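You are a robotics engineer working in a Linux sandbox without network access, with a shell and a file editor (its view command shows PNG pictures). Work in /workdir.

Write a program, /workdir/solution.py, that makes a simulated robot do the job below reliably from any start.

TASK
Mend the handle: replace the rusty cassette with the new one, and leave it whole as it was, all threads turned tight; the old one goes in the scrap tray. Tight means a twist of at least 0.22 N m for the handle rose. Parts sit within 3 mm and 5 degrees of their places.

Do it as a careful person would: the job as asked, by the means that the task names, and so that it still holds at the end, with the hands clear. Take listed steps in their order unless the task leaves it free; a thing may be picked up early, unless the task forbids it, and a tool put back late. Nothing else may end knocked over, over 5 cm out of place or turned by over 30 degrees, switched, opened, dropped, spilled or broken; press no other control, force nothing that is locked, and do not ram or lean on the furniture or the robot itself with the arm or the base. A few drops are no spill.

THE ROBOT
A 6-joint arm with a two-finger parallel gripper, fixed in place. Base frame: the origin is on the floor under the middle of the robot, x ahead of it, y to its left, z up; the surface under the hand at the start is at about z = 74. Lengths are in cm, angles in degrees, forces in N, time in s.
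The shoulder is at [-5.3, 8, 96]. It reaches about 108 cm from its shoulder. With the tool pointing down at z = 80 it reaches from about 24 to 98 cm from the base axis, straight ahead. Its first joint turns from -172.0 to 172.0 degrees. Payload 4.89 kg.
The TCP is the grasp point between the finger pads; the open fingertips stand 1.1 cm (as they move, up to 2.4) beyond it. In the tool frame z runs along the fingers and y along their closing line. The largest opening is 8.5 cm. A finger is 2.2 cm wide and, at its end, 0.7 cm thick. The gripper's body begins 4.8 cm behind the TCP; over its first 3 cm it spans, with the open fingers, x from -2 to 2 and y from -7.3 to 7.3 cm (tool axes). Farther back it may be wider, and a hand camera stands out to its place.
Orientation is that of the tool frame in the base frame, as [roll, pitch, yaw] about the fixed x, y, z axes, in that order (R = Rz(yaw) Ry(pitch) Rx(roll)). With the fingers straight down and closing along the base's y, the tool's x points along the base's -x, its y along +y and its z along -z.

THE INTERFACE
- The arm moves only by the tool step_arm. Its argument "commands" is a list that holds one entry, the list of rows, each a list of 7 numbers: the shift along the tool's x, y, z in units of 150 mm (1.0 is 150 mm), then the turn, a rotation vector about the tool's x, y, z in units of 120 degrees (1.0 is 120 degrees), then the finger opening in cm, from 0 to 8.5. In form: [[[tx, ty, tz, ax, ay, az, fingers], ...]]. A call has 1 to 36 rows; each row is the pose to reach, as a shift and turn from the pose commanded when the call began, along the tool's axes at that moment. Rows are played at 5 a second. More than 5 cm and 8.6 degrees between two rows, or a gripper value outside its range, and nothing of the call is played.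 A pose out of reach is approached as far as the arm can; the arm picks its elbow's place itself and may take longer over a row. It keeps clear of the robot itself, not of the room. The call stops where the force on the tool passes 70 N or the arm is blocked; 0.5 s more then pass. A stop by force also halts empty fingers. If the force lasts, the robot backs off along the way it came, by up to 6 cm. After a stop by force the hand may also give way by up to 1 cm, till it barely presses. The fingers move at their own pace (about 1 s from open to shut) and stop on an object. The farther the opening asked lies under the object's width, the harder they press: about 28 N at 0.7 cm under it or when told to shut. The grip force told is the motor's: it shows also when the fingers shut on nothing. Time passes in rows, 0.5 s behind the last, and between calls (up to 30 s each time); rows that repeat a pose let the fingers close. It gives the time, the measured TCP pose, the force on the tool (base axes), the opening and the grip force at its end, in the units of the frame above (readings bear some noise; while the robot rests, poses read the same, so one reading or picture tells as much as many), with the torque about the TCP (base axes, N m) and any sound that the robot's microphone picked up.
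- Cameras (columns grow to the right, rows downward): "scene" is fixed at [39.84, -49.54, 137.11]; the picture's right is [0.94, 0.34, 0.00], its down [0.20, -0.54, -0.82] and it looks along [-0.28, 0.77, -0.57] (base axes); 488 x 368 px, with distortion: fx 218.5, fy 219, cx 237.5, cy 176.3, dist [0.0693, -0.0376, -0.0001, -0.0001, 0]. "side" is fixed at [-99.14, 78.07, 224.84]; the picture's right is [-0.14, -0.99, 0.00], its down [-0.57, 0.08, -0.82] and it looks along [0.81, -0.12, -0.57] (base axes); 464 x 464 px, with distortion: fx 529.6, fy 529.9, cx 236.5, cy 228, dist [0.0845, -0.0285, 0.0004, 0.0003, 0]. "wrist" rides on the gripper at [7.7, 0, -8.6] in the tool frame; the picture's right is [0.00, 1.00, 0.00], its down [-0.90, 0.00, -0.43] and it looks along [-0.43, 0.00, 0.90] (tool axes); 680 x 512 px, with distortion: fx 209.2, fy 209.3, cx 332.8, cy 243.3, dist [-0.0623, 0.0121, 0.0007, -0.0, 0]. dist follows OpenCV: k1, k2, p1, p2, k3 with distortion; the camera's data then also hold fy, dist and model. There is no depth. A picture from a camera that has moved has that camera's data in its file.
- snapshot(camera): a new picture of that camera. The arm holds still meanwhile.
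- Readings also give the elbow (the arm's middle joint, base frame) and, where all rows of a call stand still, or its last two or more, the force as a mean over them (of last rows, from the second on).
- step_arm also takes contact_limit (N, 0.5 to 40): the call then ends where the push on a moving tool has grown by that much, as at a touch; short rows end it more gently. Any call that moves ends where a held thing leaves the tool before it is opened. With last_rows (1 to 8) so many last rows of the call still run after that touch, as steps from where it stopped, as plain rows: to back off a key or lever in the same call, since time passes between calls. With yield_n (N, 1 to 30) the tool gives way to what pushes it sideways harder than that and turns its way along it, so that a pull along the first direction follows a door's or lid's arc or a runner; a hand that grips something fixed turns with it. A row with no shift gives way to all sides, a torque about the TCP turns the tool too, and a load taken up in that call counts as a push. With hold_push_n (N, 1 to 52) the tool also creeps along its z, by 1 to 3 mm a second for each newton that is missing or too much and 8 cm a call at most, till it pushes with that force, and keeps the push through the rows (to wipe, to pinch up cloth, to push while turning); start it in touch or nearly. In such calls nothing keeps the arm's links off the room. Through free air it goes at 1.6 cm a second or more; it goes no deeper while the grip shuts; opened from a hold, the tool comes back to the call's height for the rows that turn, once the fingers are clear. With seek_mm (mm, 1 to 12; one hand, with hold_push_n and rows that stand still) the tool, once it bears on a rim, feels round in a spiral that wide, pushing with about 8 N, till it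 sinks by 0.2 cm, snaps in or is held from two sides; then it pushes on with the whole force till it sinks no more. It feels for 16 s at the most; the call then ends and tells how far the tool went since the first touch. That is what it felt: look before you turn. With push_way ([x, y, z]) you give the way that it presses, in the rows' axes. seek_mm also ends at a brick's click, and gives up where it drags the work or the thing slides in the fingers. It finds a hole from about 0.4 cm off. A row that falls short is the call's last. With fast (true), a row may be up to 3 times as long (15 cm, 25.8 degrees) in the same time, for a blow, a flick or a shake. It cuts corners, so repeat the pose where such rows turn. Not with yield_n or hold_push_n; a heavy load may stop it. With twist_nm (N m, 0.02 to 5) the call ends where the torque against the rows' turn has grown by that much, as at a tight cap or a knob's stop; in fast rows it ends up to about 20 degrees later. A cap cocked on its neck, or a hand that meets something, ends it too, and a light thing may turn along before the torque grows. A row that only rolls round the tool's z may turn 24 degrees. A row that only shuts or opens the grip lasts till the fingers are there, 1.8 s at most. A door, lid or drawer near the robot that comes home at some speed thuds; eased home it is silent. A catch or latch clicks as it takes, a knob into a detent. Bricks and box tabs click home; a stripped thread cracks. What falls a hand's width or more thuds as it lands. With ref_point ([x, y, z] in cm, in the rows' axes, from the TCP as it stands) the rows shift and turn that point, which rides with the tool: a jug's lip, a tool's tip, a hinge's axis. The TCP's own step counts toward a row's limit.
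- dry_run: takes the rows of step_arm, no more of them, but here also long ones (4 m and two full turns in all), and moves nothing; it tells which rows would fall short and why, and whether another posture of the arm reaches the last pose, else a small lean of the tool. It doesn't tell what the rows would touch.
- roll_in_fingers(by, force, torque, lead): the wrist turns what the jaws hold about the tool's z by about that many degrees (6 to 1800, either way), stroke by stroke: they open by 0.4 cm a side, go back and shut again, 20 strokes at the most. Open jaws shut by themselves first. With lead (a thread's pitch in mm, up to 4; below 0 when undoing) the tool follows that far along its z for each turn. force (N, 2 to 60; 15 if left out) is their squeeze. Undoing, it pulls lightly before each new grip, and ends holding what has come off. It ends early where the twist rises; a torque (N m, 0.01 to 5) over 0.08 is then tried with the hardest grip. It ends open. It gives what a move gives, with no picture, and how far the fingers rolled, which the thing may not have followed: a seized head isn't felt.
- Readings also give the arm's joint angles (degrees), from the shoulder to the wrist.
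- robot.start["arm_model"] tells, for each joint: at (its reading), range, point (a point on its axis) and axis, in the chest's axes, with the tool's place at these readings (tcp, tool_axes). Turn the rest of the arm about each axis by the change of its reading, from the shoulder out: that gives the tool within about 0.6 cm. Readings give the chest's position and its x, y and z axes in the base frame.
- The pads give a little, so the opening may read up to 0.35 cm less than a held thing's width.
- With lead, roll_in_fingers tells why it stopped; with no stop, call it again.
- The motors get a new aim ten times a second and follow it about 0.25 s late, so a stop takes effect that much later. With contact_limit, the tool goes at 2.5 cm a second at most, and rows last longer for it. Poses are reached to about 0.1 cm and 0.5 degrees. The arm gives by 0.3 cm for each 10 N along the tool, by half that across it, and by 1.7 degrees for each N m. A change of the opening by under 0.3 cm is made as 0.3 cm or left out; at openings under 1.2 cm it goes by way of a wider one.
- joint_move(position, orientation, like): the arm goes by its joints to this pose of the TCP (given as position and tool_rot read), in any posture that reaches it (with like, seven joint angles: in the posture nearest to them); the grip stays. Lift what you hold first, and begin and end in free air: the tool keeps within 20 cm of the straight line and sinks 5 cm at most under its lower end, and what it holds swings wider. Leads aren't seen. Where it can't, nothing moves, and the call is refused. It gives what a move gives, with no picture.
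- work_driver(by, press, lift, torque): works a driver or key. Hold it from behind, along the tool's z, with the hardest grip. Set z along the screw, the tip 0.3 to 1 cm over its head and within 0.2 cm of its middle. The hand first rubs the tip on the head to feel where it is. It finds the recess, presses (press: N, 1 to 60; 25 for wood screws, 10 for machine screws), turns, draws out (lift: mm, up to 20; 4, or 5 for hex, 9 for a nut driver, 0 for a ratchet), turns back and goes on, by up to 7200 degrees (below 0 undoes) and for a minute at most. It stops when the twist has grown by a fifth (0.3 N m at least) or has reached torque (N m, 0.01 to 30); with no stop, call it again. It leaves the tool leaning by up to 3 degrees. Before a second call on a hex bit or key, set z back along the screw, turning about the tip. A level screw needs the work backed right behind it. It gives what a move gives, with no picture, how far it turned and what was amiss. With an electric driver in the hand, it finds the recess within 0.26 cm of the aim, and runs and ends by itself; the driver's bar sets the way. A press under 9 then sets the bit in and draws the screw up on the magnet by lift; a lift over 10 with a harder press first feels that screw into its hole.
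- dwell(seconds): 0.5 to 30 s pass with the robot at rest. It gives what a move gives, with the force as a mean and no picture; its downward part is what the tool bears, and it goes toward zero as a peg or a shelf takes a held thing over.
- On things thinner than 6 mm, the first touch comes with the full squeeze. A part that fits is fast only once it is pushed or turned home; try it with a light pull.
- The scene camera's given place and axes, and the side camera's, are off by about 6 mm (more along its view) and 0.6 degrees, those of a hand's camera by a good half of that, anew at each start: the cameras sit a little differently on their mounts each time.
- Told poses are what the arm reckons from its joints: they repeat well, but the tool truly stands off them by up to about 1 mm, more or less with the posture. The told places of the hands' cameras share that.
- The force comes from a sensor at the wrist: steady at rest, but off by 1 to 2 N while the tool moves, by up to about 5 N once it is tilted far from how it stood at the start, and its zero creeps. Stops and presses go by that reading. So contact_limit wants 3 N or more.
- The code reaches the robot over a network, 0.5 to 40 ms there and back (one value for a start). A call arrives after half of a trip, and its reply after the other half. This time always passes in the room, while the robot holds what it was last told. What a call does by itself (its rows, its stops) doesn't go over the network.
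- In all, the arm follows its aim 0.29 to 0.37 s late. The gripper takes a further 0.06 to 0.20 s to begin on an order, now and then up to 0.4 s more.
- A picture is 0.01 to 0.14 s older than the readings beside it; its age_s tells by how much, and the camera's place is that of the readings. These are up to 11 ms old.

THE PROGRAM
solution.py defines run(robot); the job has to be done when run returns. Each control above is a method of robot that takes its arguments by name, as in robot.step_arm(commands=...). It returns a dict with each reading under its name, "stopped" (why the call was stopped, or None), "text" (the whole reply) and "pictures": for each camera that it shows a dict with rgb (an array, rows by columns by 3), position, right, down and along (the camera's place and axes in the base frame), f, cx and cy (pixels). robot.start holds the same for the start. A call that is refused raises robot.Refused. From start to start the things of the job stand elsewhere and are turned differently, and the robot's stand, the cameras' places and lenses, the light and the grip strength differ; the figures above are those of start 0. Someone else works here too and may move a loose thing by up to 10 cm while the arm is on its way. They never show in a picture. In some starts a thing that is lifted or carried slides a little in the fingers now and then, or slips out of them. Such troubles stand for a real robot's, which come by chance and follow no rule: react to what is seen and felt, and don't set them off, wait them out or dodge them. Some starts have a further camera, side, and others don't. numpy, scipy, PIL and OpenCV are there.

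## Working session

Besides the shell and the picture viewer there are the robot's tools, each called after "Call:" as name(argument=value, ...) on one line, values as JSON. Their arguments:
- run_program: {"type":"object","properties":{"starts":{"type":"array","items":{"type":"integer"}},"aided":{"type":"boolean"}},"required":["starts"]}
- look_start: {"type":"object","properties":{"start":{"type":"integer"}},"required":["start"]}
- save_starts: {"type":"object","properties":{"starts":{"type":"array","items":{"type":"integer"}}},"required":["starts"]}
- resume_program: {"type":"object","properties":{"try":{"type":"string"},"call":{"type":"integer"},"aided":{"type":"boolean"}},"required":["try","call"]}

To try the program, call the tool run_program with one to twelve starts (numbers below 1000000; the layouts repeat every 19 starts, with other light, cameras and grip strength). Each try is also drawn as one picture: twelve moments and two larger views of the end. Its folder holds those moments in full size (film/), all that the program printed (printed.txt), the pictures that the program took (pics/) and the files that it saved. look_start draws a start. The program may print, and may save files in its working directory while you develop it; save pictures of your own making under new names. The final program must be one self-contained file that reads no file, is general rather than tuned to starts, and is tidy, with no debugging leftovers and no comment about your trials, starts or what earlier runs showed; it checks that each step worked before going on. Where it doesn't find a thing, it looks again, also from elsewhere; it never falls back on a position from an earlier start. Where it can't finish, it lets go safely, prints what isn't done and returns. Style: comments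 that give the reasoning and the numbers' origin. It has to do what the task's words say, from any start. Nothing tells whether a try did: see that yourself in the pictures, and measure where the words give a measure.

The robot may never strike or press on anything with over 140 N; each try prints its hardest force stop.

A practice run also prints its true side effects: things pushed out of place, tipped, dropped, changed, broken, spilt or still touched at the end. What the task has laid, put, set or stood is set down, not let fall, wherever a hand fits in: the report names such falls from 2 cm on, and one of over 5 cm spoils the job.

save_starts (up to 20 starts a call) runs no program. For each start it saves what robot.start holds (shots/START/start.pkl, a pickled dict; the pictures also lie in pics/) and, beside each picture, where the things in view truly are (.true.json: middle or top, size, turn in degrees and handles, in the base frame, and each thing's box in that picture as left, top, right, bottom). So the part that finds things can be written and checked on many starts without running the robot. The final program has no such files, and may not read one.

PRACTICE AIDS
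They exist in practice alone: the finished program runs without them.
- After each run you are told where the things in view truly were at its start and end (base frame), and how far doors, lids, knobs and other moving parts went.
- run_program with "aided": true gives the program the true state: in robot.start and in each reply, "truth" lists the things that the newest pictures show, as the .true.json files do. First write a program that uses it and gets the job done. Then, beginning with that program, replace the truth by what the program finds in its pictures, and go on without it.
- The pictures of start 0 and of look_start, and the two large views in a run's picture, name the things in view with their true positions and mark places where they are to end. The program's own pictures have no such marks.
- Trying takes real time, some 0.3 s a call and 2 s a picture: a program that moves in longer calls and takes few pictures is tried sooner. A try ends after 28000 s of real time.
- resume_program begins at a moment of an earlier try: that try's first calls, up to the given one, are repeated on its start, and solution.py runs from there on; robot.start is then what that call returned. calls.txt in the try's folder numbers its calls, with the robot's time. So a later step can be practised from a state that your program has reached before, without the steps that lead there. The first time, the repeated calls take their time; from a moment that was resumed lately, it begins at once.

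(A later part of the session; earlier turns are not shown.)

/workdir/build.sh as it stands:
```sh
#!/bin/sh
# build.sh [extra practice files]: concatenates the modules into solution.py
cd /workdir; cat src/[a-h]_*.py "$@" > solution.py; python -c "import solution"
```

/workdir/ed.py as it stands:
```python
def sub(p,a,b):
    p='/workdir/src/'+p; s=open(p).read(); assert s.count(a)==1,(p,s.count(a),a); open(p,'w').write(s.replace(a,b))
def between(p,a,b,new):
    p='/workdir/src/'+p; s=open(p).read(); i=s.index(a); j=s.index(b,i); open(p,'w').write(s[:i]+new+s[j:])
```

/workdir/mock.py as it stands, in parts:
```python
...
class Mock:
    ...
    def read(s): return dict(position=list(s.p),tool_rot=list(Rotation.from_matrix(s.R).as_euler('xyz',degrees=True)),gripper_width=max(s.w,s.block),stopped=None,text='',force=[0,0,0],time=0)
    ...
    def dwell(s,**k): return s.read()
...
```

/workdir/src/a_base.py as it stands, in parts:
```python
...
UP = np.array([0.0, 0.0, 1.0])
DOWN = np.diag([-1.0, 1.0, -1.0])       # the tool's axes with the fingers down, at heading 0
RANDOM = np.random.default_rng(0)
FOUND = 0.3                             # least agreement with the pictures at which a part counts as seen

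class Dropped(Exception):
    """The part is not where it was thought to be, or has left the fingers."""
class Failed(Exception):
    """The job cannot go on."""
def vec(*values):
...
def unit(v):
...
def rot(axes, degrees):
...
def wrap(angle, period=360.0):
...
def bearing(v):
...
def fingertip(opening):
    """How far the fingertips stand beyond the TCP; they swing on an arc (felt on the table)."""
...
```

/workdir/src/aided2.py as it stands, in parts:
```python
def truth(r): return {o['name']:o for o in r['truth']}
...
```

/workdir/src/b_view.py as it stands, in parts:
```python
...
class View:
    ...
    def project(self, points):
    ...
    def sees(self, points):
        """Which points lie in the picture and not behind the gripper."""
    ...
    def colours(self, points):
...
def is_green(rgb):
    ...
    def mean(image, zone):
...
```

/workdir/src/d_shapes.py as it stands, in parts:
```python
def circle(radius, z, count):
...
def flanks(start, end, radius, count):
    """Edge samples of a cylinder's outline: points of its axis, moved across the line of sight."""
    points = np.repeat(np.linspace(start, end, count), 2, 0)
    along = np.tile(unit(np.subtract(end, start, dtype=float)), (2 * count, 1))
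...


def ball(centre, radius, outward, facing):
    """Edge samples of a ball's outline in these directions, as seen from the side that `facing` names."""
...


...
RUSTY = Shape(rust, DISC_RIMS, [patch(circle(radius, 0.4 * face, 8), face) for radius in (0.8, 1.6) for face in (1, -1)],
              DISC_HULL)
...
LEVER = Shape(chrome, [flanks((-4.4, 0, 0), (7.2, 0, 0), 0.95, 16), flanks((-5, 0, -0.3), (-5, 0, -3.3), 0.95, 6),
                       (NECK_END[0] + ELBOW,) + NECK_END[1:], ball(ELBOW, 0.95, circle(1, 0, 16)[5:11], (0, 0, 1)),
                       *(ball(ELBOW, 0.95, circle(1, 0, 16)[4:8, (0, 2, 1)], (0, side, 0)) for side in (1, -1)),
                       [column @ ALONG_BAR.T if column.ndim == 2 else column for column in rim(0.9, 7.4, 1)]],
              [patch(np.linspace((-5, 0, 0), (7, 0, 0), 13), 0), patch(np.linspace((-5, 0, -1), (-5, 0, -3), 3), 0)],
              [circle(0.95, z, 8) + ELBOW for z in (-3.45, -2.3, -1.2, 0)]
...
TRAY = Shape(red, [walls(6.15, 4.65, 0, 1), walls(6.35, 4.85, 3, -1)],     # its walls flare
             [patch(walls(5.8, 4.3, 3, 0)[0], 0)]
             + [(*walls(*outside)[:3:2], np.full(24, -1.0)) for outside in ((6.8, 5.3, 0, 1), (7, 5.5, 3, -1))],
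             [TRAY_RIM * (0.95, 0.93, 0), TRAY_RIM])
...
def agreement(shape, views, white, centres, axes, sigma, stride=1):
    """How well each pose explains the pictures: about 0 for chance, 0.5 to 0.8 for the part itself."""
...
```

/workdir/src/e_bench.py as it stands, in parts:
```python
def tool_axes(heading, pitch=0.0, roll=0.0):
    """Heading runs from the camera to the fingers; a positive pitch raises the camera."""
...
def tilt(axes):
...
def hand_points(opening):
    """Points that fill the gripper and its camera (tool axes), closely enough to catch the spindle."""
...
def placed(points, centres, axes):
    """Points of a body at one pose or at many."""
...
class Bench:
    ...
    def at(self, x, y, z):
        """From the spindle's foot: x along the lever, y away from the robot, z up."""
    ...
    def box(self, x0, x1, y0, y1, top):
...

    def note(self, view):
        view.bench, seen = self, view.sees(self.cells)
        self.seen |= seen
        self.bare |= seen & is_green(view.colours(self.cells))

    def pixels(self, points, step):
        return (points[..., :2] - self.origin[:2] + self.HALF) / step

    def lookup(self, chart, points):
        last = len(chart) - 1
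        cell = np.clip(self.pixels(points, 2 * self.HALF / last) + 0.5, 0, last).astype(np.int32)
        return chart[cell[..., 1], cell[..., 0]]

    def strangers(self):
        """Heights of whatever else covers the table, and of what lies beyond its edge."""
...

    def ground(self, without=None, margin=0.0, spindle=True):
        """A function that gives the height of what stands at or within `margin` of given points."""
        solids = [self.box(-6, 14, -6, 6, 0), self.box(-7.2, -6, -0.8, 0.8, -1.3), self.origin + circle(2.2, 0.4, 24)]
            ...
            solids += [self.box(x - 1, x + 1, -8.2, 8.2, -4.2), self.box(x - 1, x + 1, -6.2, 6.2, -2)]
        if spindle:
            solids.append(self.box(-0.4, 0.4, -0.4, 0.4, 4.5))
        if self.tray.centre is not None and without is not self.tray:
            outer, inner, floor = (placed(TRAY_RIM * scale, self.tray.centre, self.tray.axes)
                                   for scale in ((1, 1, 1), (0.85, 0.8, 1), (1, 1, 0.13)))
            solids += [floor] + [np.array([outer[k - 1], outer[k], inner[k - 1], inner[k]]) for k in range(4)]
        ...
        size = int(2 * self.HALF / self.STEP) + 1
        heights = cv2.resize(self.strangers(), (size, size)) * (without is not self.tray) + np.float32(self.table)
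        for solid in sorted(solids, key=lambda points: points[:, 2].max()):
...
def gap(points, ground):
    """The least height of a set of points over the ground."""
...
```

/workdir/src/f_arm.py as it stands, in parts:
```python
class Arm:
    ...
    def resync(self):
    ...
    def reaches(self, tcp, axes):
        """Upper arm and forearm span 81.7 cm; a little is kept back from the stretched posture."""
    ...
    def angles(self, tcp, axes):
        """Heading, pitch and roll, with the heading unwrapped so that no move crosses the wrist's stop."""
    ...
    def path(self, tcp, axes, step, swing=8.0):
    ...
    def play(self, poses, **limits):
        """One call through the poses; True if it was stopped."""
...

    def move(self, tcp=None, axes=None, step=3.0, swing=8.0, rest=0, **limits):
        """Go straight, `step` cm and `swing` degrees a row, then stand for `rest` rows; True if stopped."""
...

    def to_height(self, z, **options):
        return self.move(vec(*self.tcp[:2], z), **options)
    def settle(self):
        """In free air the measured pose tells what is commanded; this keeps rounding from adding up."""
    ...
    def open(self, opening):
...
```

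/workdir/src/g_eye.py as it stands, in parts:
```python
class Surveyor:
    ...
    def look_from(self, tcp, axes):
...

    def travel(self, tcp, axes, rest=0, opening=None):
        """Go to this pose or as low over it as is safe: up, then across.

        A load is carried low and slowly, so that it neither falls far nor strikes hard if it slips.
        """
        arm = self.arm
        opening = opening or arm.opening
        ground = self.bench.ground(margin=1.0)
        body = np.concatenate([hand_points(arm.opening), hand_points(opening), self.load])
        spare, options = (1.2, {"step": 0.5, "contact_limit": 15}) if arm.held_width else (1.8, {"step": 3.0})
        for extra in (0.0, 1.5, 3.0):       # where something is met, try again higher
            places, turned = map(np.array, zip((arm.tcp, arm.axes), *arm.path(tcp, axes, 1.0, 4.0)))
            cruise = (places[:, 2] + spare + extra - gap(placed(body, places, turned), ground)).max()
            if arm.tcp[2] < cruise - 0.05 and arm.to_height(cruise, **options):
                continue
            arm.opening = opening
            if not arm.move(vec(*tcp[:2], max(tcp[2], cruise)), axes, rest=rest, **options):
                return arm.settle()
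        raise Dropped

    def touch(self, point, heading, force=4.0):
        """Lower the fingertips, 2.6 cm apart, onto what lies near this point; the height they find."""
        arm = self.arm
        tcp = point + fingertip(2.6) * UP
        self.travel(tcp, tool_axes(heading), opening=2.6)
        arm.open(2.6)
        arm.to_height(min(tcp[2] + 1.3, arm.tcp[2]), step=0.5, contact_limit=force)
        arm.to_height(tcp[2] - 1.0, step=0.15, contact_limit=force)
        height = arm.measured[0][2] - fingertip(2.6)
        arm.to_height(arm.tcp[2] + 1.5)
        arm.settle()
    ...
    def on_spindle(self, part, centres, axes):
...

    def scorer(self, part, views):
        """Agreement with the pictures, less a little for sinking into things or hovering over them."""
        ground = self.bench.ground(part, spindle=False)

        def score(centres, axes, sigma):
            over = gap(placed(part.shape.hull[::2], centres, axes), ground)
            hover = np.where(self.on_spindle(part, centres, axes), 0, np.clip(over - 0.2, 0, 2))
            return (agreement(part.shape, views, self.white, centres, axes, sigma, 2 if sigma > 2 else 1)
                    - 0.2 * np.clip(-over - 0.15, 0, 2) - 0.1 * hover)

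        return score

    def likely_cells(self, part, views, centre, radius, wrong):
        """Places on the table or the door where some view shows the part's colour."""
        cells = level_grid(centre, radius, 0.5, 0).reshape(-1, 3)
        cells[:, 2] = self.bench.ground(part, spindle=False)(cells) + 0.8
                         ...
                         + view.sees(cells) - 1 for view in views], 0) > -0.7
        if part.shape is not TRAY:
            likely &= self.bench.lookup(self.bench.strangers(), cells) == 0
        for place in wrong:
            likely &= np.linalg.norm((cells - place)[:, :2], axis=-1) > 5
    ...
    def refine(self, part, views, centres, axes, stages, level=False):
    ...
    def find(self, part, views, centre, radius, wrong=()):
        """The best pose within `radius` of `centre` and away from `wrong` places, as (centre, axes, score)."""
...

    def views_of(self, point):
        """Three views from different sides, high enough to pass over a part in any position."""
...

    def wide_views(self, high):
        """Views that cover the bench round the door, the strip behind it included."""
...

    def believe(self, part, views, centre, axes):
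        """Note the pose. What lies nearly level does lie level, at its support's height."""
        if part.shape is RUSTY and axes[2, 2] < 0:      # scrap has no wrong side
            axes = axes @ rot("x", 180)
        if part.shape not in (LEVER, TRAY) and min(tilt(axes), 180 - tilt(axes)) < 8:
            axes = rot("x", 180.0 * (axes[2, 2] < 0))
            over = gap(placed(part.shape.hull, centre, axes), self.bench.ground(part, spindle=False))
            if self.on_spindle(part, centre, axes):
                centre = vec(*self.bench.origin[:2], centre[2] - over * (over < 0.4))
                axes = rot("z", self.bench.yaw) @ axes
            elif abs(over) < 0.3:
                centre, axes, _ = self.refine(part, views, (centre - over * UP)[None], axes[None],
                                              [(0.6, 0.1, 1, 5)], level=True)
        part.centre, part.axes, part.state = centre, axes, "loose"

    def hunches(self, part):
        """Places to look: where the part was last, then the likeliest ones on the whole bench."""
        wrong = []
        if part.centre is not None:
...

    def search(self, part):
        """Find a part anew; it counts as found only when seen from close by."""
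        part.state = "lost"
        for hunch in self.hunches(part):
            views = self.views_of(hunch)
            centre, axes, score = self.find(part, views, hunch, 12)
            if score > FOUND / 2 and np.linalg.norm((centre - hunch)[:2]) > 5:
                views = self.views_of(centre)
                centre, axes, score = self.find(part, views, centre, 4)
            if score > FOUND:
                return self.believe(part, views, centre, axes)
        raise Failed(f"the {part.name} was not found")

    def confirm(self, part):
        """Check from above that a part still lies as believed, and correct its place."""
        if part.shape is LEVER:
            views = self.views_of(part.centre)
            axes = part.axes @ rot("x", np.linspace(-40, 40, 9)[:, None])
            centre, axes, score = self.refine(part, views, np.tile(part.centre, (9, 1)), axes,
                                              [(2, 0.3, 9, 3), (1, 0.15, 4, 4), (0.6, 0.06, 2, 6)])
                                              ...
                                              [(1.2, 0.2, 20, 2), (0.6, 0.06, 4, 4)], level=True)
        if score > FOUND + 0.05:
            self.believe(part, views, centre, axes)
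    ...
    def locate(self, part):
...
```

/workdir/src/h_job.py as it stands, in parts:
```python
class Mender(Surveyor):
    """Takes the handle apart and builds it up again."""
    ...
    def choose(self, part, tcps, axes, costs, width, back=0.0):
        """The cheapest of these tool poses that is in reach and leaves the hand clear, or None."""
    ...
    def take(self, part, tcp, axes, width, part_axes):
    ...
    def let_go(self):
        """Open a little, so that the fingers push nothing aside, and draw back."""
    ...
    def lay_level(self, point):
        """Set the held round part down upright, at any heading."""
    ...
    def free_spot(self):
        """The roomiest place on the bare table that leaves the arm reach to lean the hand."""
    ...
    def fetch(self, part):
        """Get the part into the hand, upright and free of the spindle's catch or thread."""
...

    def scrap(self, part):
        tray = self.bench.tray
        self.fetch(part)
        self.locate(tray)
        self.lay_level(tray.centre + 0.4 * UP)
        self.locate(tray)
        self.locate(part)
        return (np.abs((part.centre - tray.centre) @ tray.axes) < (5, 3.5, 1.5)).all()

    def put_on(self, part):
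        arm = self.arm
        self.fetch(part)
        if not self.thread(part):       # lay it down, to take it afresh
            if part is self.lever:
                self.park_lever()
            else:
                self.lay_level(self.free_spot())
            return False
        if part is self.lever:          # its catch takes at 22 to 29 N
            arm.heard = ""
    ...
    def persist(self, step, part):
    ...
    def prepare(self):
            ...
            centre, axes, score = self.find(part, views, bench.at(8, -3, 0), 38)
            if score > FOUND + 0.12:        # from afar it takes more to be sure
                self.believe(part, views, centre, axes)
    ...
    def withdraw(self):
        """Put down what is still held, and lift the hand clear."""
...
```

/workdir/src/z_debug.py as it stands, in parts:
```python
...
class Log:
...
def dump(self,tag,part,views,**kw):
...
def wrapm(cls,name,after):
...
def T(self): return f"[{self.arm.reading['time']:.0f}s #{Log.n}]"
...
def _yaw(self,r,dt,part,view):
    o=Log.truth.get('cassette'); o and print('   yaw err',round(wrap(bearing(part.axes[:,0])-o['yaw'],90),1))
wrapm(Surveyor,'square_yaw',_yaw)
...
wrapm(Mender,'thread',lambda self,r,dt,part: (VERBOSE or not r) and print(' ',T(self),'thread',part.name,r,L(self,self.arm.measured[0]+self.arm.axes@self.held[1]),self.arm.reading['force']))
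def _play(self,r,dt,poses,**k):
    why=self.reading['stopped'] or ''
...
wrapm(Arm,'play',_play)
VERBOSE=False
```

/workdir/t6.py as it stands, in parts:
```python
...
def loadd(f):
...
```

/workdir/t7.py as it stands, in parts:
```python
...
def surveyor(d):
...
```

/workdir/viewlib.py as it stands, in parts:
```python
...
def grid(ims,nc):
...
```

```bash
cd /workdir
python - <<'E'
from ed import *
between('d_shapes.py',"    points = np.repeat(np.linspace(start, end, count), 2, 0)","def ball(","""    points = np.tile(np.linspace(start, end, count), (2, 1))
    along = np.tile(unit(np.subtract(end, start, dtype=float)), (2 * count, 1))
    return points, along, 0 * along, 0 * along, np.repeat([radius, -radius], count)


""")
between('e_bench.py',"    def note(","    def pixels(",'''    def note(self, view):
        """Learn from a view where the table is bare, and blank the door's own edges in it."""
        view.bench, seen = self, view.sees(self.cells)
        self.seen |= seen
        self.bare |= seen & is_green(view.colours(self.cells))
        corners = self.box(-6, 14, -6, 6, 0)[[0, 1, 3, 2]]
        for start, end in zip(corners, np.roll(corners, 1, 0)):
            facing = (view.position - start)[:2] @ ((start + end) / 2 - self.at(4, 0, 0))[:2] > 0
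            for sink in (0, 4.4)[:1 + facing]:
                line = view.project(np.linspace(start, end, 20) - sink * UP)
                cv2.polylines(view.clear, [np.int32(np.round(line))], False, 0, 3)

''')
sub('e_bench.py',"""    def ground(self, without=None, margin=0.0, spindle=True):
        \"\"\"A function that gives the height of what stands at or within `margin` of given points.\"\"\"""",
"""    def ground(self, without=None, margin=0.0, supports=False):
        \"\"\"A function that gives the height of what stands at or within `margin` of given points.

        With `supports`, only what a part may lie on counts: neither the spindle nor strangers.
        \"\"\"""")
sub('e_bench.py',"        if spindle:\n","        if not supports:\n")
sub('e_bench.py',"* (without is not self.tray) +","* (not supports) +")
sub('e_bench.py',"(0.85, 0.8, 1)","(0.94, 0.92, 1)")
s=open('src/g_eye.py').read().replace("spindle=False","supports=True"); open('src/g_eye.py','w').write(s)
between('g_eye.py',"    def scorer(","    def likely_cells(",'''    def scorer(self, part, views):
        """Agreement with the pictures, less a little for sinking into things, hovering, or lying on strangers."""
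        ground, strange = self.bench.ground(part, supports=True), self.bench.strangers() * (part.shape is not TRAY) > 0

        def score(centres, axes, sigma):
            hull = placed(part.shape.hull[::2], centres, axes)
            over = gap(hull, ground)
            hover = np.where(self.on_spindle(part, centres, axes), 0, np.clip(over - 0.2, 0, 2))
            return (agreement(part.shape, views, self.white, centres, axes, sigma, 2 if sigma > 2 else 1)
                    - 0.2 * np.clip(-over - 0.15, 0, 2) - 0.1 * hover
                    - 0.3 * self.bench.lookup(strange, hull[:, ::8]).mean(-1))

        return score

''')
sub('g_eye.py',"""        if part.shape is not TRAY:
            likely &= self.bench.lookup(self.bench.strangers(), cells) == 0
""","""        likely &= (self.bench.lookup(self.bench.strangers(), cells) == 0) | (part.shape is TRAY)
""")
E
sed -i 's/for v in d\[.vs.\]: v.bench=m.bench/for v in d["vs"]: m.bench.note(v)/' t12.py
ls runs/02[34]*/*find_lever* | wc -l; ls runs/02[34]*/*find_lever* | xargs -P2 -n 13 python t12.py
```

```text
22
024_start17/d076_find_lever.pkl 12 was 0.40 now 0.35 [18.46 17.69 -1.07] err [ 5.65 32.02  1.09] tilt 5/90 11s
024_start17/d079_find_lever.pkl 4 was 0.33 now 0.19 [4.98 4.01 3.78] err [-7.31 17.63  7.31] tilt 107/90 11s
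024_start17/d082_find_lever.pkl 12 was 0.36 now 0.36 [ 9.46 18.02 -0.44] err [-3.86 33.77  2.25] tilt 68/90 11s
024_start17/d085_find_lever.pkl 4 was 0.31 now 0.29 [ 9.57 19.94 -2.04] err [-4.3  34.62  0.05] tilt 13/90 11s
024_start18/d056_find_lever.pkl 12 was 0.51 now 0.53 [11.23 -2.52  0.94] err [-0.01  0.49 -0.03] tilt 14/11 11s
024_start4/d049_find_lever.pkl 12 was 0.55 now 0.56 [11.62 -2.55  0.9 ] err [ 0.04  0.27 -0.01] tilt 20/11 11s
024_start5/d057_find_lever.pkl 12 was 0.57 now 0.59 [8.87 0.14 0.91] err [-0.07  0.19  0.37] tilt 110/90 12s
024_start5/d060_find_lever.pkl 12 was 0.55 now 0.55 [9.26 0.48 0.97] err [-0.01  0.02  0.09] tilt 92/90 12s
024_start7/d010_find_lever.pkl 12 was 0.51 now 0.54 [ 7.35 -3.47  1.05] err [ 0.24  0.31 -0.01] tilt 8/11 11s
215.484375
023_start2/d010_find_lever.pkl 14 was 0.39 now 0.40 [ 6.02 -0.56  3.84] err [ 0.05 -0.06 -1.5 ] tilt 23/28 11s
023_start6/d010_find_lever.pkl 14 was 0.58 now 0.58 [ 5.5  -0.25  6.36] err [ 0.15 -0.15  0.03] tilt 7/9 11s
024_start0/d010_find_lever.pkl 12 was 0.50 now 0.49 [12.25 -2.98  0.9 ] err [ 0.11  0.17 -0.04] tilt 3/11 12s
024_start0/d013_find_lever.pkl 12 was 0.51 now 0.52 [11.66 -5.12  0.95] err [-0.    0.12  0.05] tilt 9/11 11s
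024_start1/d010_find_lever.pkl 12 was 0.50 now 0.56 [11.56  0.1   2.03] err [ 0.01 -0.    0.07] tilt 18/19 11s
024_start1/d013_find_lever.pkl 12 was 0.48 now 0.57 [12.79 -1.21  1.64] err [-0.02  0.05  0.14] tilt 43/45 11s
024_start17/d055_find_lever.pkl 12 was 0.30 now 0.20 [ 4.82 -1.91  5.64] err [-7.95 12.3   7.85] tilt 2/90 11s
024_start17/d058_find_lever.pkl 12 was 0.38 now 0.37 [ 6.44 18.45 -0.71] err [-6.85 32.11  3.93] tilt 127/90 11s
024_start17/d061_find_lever.pkl 4 was 0.33 now 0.30 [ 9.57 19.93 -1.86] err [-4.26 34.61  0.22] tilt 14/90 11s
024_start17/d064_find_lever.pkl 12 was 0.38 now 0.33 [24.19 16.4  -1.26] err [10.51 31.32  0.83] tilt 22/90 11s
024_start17/d067_find_lever.pkl 4 was 0.31 now 0.19 [5.14 1.18 5.44] err [-7.65 15.99  7.63] tilt 5/90 11s
024_start17/d070_find_lever.pkl 12 was 0.36 now 0.37 [11.61 17.62 -0.52] err [-3.11 32.03  3.6 ] tilt 140/90 11s
024_start17/d073_find_lever.pkl 4 was 0.34 now 0.29 [ 9.55 19.94 -1.91] err [-4.34 34.63  0.19] tilt 12/90 11s
216.09765625
```

```bash
cd /workdir && cat > t13.py <<'E'
from t12 import *
ims=[]
for f in ['runs/024_start17/d058_find_lever.pkl','runs/024_start17/d055_find_lever.pkl']:
    d=loadd(f); m=surveyor(d); b=m.bench
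    im=np.dstack([b.seen*120,b.bare*255,np.clip(b.strangers()*40,0,255)]).astype(np.uint8)
    for p in (b.origin,d['result'][0],vec(*d['truth']['centre'])): cv2.circle(im,tuple(np.int32(b.pixels(p,b.COARSE))),2,(255,255,255),-1)
    ims.append(cv2.resize(im[::-1],(510,384),interpolation=cv2.INTER_NEAREST))
    for v in d['vs']:
        b.note(v); ims.append(cv2.resize((v.picture['rgb']*(0.5+0.5*v.clear[...,None])).astype(np.uint8),(510,384),interpolation=cv2.INTER_AREA))
save('v/x.png',grid(ims,2))
E
python t13.py
```

```text
(no output)
```

View /workdir/v/x.png

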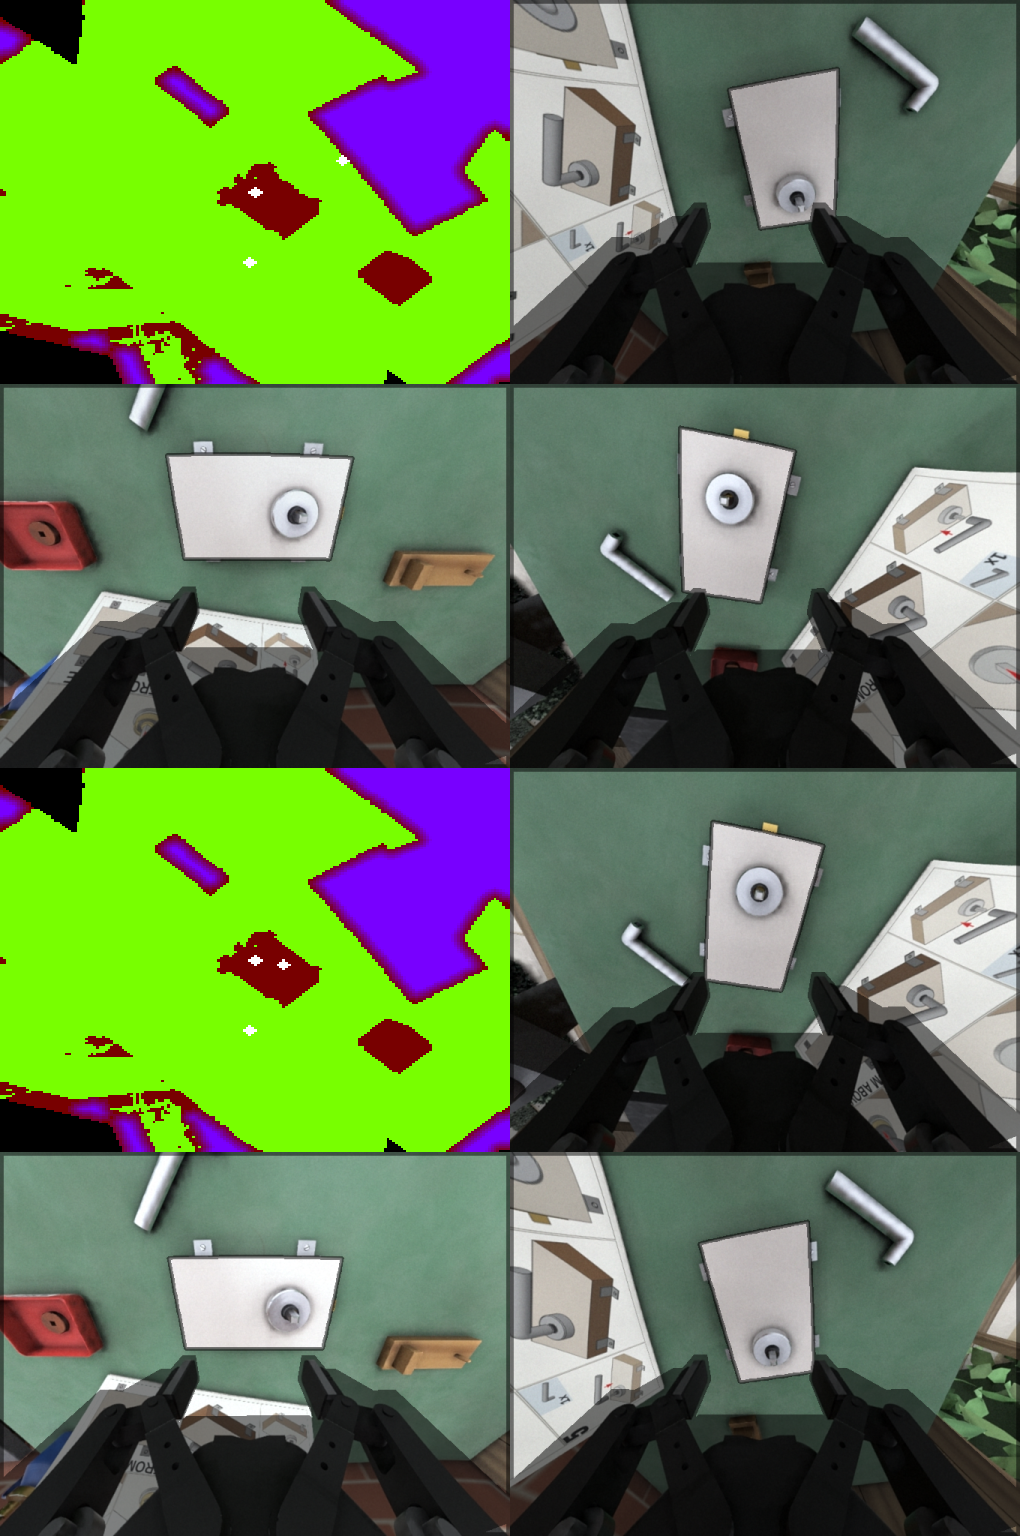

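```bash
cd /workdir && python - <<'E'
from ed import *
sub('a_base.py',"FOUND = 0.3                             # least agreement with the pictures at which a part counts as seen",
"LIKELY, SURE = 0.3, 0.45                # agreement with the pictures: clutter gives up to 0.4, a part 0.4 to 0.9")
between('g_eye.py',"    def travel(","    def touch(",'''    def travel(self, tcp, axes, rest=0, opening=None):
        """Go to this pose or as low over it as is safe.

        The empty hand crosses at one height. A load is carried slowly and follows the ground, so
        that it neither falls far nor strikes hard if it slips.
        """
        arm = self.arm
        opening = opening or arm.opening
        ground = self.bench.ground(margin=1.0)
        body = np.concatenate([hand_points(arm.opening), hand_points(opening), self.load])
        spare, slope, step, limits = (1.2, 0.8, 0.5, {"contact_limit": 15}) if arm.held_width else (1.8, 0, 3.0, {})
        for extra in (0.0, 1.5, 3.0):       # where something is met, try again higher
            places, turned = map(np.array, zip((arm.tcp, arm.axes), *arm.path(tcp, axes, 0.5, 4.0)))
            need = places[:, 2] + spare + extra - gap(placed(body, places, turned), ground)
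            apart = np.abs(np.arange(len(need)) - np.arange(len(need))[:, None])
            places[:, 2] = np.maximum((need - slope * apart).max(1), places[:, 2] * (slope == 0))
            if arm.to_height(places[0, 2], step=step, **limits) if places[0, 2] > arm.tcp[2] + 0.05 else False:
                continue
            arm.opening = opening
            if arm.held_width:
                places[:, 2] = np.maximum(places[:, 2], arm.tcp[2] - slope * np.arange(len(need)))
                stopped = arm.follow(list(zip(places, turned))[1:], rest, **limits)
            else:
                stopped = arm.move(places[-1], axes, step=step, rest=rest)
            if not stopped:
                return arm.settle()
            arm.resync()
        raise Dropped

''')
between('f_arm.py',"    def move(","    def to_height(",'''    def follow(self, poses, rest=0, **limits):
        """Go through the poses, one a row, then stand for `rest` rows; True if stopped."""
        for k, (place, turned) in enumerate(poses):
            for _ in range(200):    # what is out of reach is drawn in toward the robot
                if self.reaches(place, turned):
                    break
                place = place - 0.2 * unit((place - self.base) * (1, 1, 0))
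            poses[k] = place, turned
        poses += poses[-1:] * rest
        # A rotation vector must stay under half a turn within one call.
        turning = np.abs(self.angles(*poses[-1]) - self.angles(self.tcp, self.axes)).sum()
        size = 36 if turning < 170 else min(int(160 * (len(poses) - rest) / turning), 36)
        return any(self.play(poses[k:k + size], **limits) for k in range(0, len(poses), size))

    def move(self, tcp=None, axes=None, step=3.0, swing=8.0, **options):
        """Go straight, `step` cm and `swing` degrees a row; True if stopped."""
        tcp, axes = self.tcp if tcp is None else tcp, self.axes if axes is None else axes
        return self.follow(self.path(tcp, axes, step, swing), **options)

''')
between('g_eye.py',"    def views_of(","    def wide_views(",'''    def views_of(self, point, swings=(-80, 0, 80)):
        """Views from different sides, high enough to pass over a part in any position."""
        headings = self.bench.front + vec(*swings)
        if wrap(bearing(-self.arm.axes[:, 0]) - self.bench.front) > 0:
            headings = headings[::-1]
        tcp = vec(*point[:2], self.bench.origin[2] + 10.5)
        return [self.look_from(tcp + rot("z", heading) @ vec(1.5, 0, 0), tool_axes(heading)) for heading in headings]

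''')
between('g_eye.py',"    def believe(","    def hunches(",'''    def believe(self, part, views, centre, axes):
        """Note the pose. What lies nearly level on level ground does lie level, at its height."""
        if part.shape is RUSTY and axes[2, 2] < 0:      # scrap has no wrong side
            axes = axes @ rot("x", 180)
        ground = self.bench.ground(part, supports=True)
        even = np.ptp(ground(placed(1.1 * part.shape.hull, centre, axes))) < 0.1
        if part.shape not in (LEVER, TRAY) and min(tilt(axes), 180 - tilt(axes)) < (20 if even else 8):
            axes = rot("x", 180.0 * (axes[2, 2] < 0))
            over = gap(placed(part.shape.hull, centre, axes), ground)
            if self.on_spindle(part, centre, axes):
                centre = vec(*self.bench.origin[:2], centre[2] - over * (over < 0.4))
                axes = rot("z", self.bench.yaw) @ axes
            elif abs(over) < 0.4:
                centre, axes, _ = self.refine(part, views, (centre - over * UP)[None], axes[None],
                                              [(0.6, 0.1, 1, 5)], level=True)
        part.centre, part.axes, part.state = centre, axes, "loose"

''')
between('g_eye.py',"    def search(","    def confirm(",'''    def search(self, part):
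        """Find a part anew. It must be seen from close by, and a doubtful sight must beat three others."""
        part.state, sights = "lost", []
        for hunch in self.hunches(part):
            views = self.views_of(hunch)
            centre, axes, score = self.find(part, views, hunch, 18 if not sights else 6)
            if score > LIKELY / 2 and (score < SURE or np.linalg.norm((centre - hunch)[:2]) > 5):
                views = views[-2:] + self.views_of(centre, (-100, -35, 35))
                centre, axes, score = self.find(part, views, centre, 4)
            self.believe(part, views, centre, axes)
            sights.append((score, part.centre, part.axes))
            part.state = "lost"
            score, part.centre, part.axes = max(sights, key=lambda sight: sight[0])
            if score > (SURE if len(sights) < 4 else LIKELY):
                part.state = "loose"
                return
        raise Failed(f"the {part.name} was not found")

''')
s=open('src/g_eye.py').read().replace("FOUND + 0.05","LIKELY + 0.08"); open('src/g_eye.py','w').write(s)
sub('h_job.py',"if score > FOUND + 0.12:        # from afar it takes more to be sure","if score > LIKELY + 0.08:")
between('h_job.py',"    def scrap(","    def put_on(",'''    def scrap(self, part):
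        tray = self.bench.tray

        def in_tray():
            self.locate(part)
            self.locate(tray)
            return (np.abs((part.centre - tray.centre) @ tray.axes) < (5.5, 4, 2.5)).all()

        try:
            self.fetch(part)
        except Failed:      # it may have slipped into a corner of the tray, out of the fingers' reach
            if self.held or not in_tray():
                raise
            return True
        self.locate(tray)
        self.lay_level(tray.centre + 0.4 * UP)
        return in_tray()

''')
between('z_debug.py',"def _play(","VERBOSE=False",'''import sys as _sys
def _init(self,*a):
    f=_sys._getframe(1); o=f.f_locals.get('self'); arm=getattr(o,'arm',o); r=arm.reading; chain=[]
    while f and f.f_code.co_name!='persist':
        if f.f_code.co_name not in ('g','<genexpr>'): chain.append(f'{f.f_code.co_name}:{f.f_lineno}')
        f=f.f_back
    print(f"   [{r['time']:.0f}s] DROPPED",' '.join(chain[:7]),'|',(r['stopped'] or '')[:100],r['force'],r['gripper_width'],r['position'])
Dropped.__init__=_init
def _play(self,r,dt,poses,**k):
    why=self.reading['stopped'] or ''
    if why and ('contact_limit' not in k or 'touch' not in why and 'contact' not in why or k['contact_limit']==15 and np.abs(poses[-1][0]-poses[0][0])[:2].max()>.1): print(f"   [{self.reading['time']:.0f}s] STOP",why[:150],k,self.reading['force'])
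wrapm(Arm,'play',_play)
''')
sub('z_debug.py',"""    o=Log.truth.get('cassette'); o and print('   yaw err',round(wrap(bearing(part.axes[:,0])-o['yaw'],90),1))""",
"""    o=Log.truth.get('cassette'); o and print('   yaw err',round(wrap(bearing(part.axes[:,0])-o['yaw'],90),1)); dump(self,'yaw',part,[view],result=(part.centre,part.axes))""")
E
grep -h "row's line" runs/0*/printed.txt | cut -c1-300 | sort | uniq | head -3; grep -n FOUND src/[a-h]_*.py
```

```text
      ["joints allow a turn about the tool's z of: [140.0, -200.0]", "stopped in row 8: the force on the tool changed by as much as was asked; the commanded pose now lies on the row's line, as far along as the tool got"]
      ["stopped in row 13: the force on the tool changed by as much as was asked; the commanded pose now lies on the row's line, as far along as the tool got"]
      ["stopped in row 16: the force on the tool changed by as much as was asked; the commanded pose now lies on the row's line, as far along as the tool got"]
```

```bash
cd /workdir && python - <<'E'
from ed import *
between('g_eye.py',"            apart = np.abs(","            if not stopped:",'''            need[-1] = max(need[-1], tcp[2]) if arm.held_width else need[-1]
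            steps = np.arange(len(need))
            heights = (need - slope * np.abs(steps - steps[:, None])).max(1)
            if heights[0] > arm.tcp[2] + 0.05 and arm.to_height(heights[0], step=step, **limits):
                continue
            arm.opening = opening
            if arm.held_width:
                places[:, 2] = np.maximum(heights, arm.tcp[2] - slope * steps)
                stopped = arm.follow(list(zip(places, turned))[1:], rest, **limits)
            else:
                stopped = arm.move(vec(*tcp[:2], max(tcp[2], heights[-1])), axes, step=step, rest=rest)
''')
sub('z_debug.py',"or 'touch' not in why and 'contact' not in why or","or 'changed by as much' not in why or")
E
cat > src/y_toss.py <<'E'

# ---------------- practice only: tosses parts over, and lets the program set them right
def toss(job,part,rng):
    arm,b=job.arm,job.bench
    job.locate(part)
    heading,pitch,up=(v.ravel() for v in np.meshgrid(range(0,360,15),(-40,-30,-20,0),(0,.2,.4,.6)))
    axes=rot('z',heading[:,None])@DOWN@rot('y',pitch[:,None])
    tcps=part.centre+((.3 if part is job.bush else 0)+up)[:,None]*UP-(fingertip(part.width)-.3)*axes[:,:,2]-.6*axes[:,:,0]*(pitch<0)[:,None]
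    k=job.choose(part,tcps,axes,pitch/20+up+2,part.width,2.)
    job.take(part,tcps[k],axes[k],part.width,part.axes)
    for _ in range(100):
        p=b.at(rng.uniform(-10,22),rng.uniform(-14,6),0); A=tool_axes(rng.uniform(0,360),rng.uniform(55,75))
        p[2]=b.ground(part,2.)(p)+rng.uniform(4,7)
        if job.choose(part,p[None],A[None],np.zeros(1),part.width) is not None: break
    job.travel(p,A)
    print(f"  [{arm.reading['time']:.0f}s] TOSS",part.name,b.axes.T@(arm.tcp-b.origin))
    part.centre=arm.tcp.copy(); job.let_go(); job.robot.dwell(seconds=1.); part.state='lost'
def run(robot):
    job=Mender(robot); rng=np.random.default_rng(); job.prepare()
    for p in (job.lever,job.rose,job.bush): job.persist(job.take_off,p)
    def back(part):
        job.fetch(part); job.lay_level(job.free_spot()); ok=job.confirm(part); print('  RIGHTED',part.name,ok); return ok
    for part in [job.bush,job.cassette,job.rose]*ROUNDS:
        try:
            job.persist(back,part) if part.state!='loose' or tilt(part.axes)>5 else None
            toss(job,part,rng)
            job.persist(lambda p: (job.fetch(p), job.lay_level(job.bench.at(*p.park,0) if p is not job.cassette else job.bench.at(20,-14,-4.4)), job.confirm(p))[2],part)
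            print('RIGHTED',part.name)
        except (Failed,Dropped) as e:
            print('FAILED',part.name,repr(e)); job.let_go(); part.state='lost'
    job.withdraw()
ROUNDS=2
E
./build.sh src/y_toss.py src/z_debug.py; python mock.py | tail -12
```

```text
call 6 [16.75 88.83 87.51] {'contact_limit': 5}
call 6 [16.57 88.99 85.53] {'contact_limit': 5}
call 3 [16.57 88.99 85.53] {}
call 4 [16.57 88.99 86.53] {'contact_limit': 30}
call 3 [16.57 88.99 87.82] {'contact_limit': 15}
call 30 [18.84 76.03 82.47] {'contact_limit': 15}
call 1 [18.84 76.03 82.07] {}
call 5 [18.84 76.03 80.37] {'contact_limit': 8}
call 7 [18.84 76.03 79.07] {'contact_limit': 4}
call 2 [18.84 76.03 79.07] {}
call 2 [18.84 76.03 81.57] {}
0.0565037727355957
```

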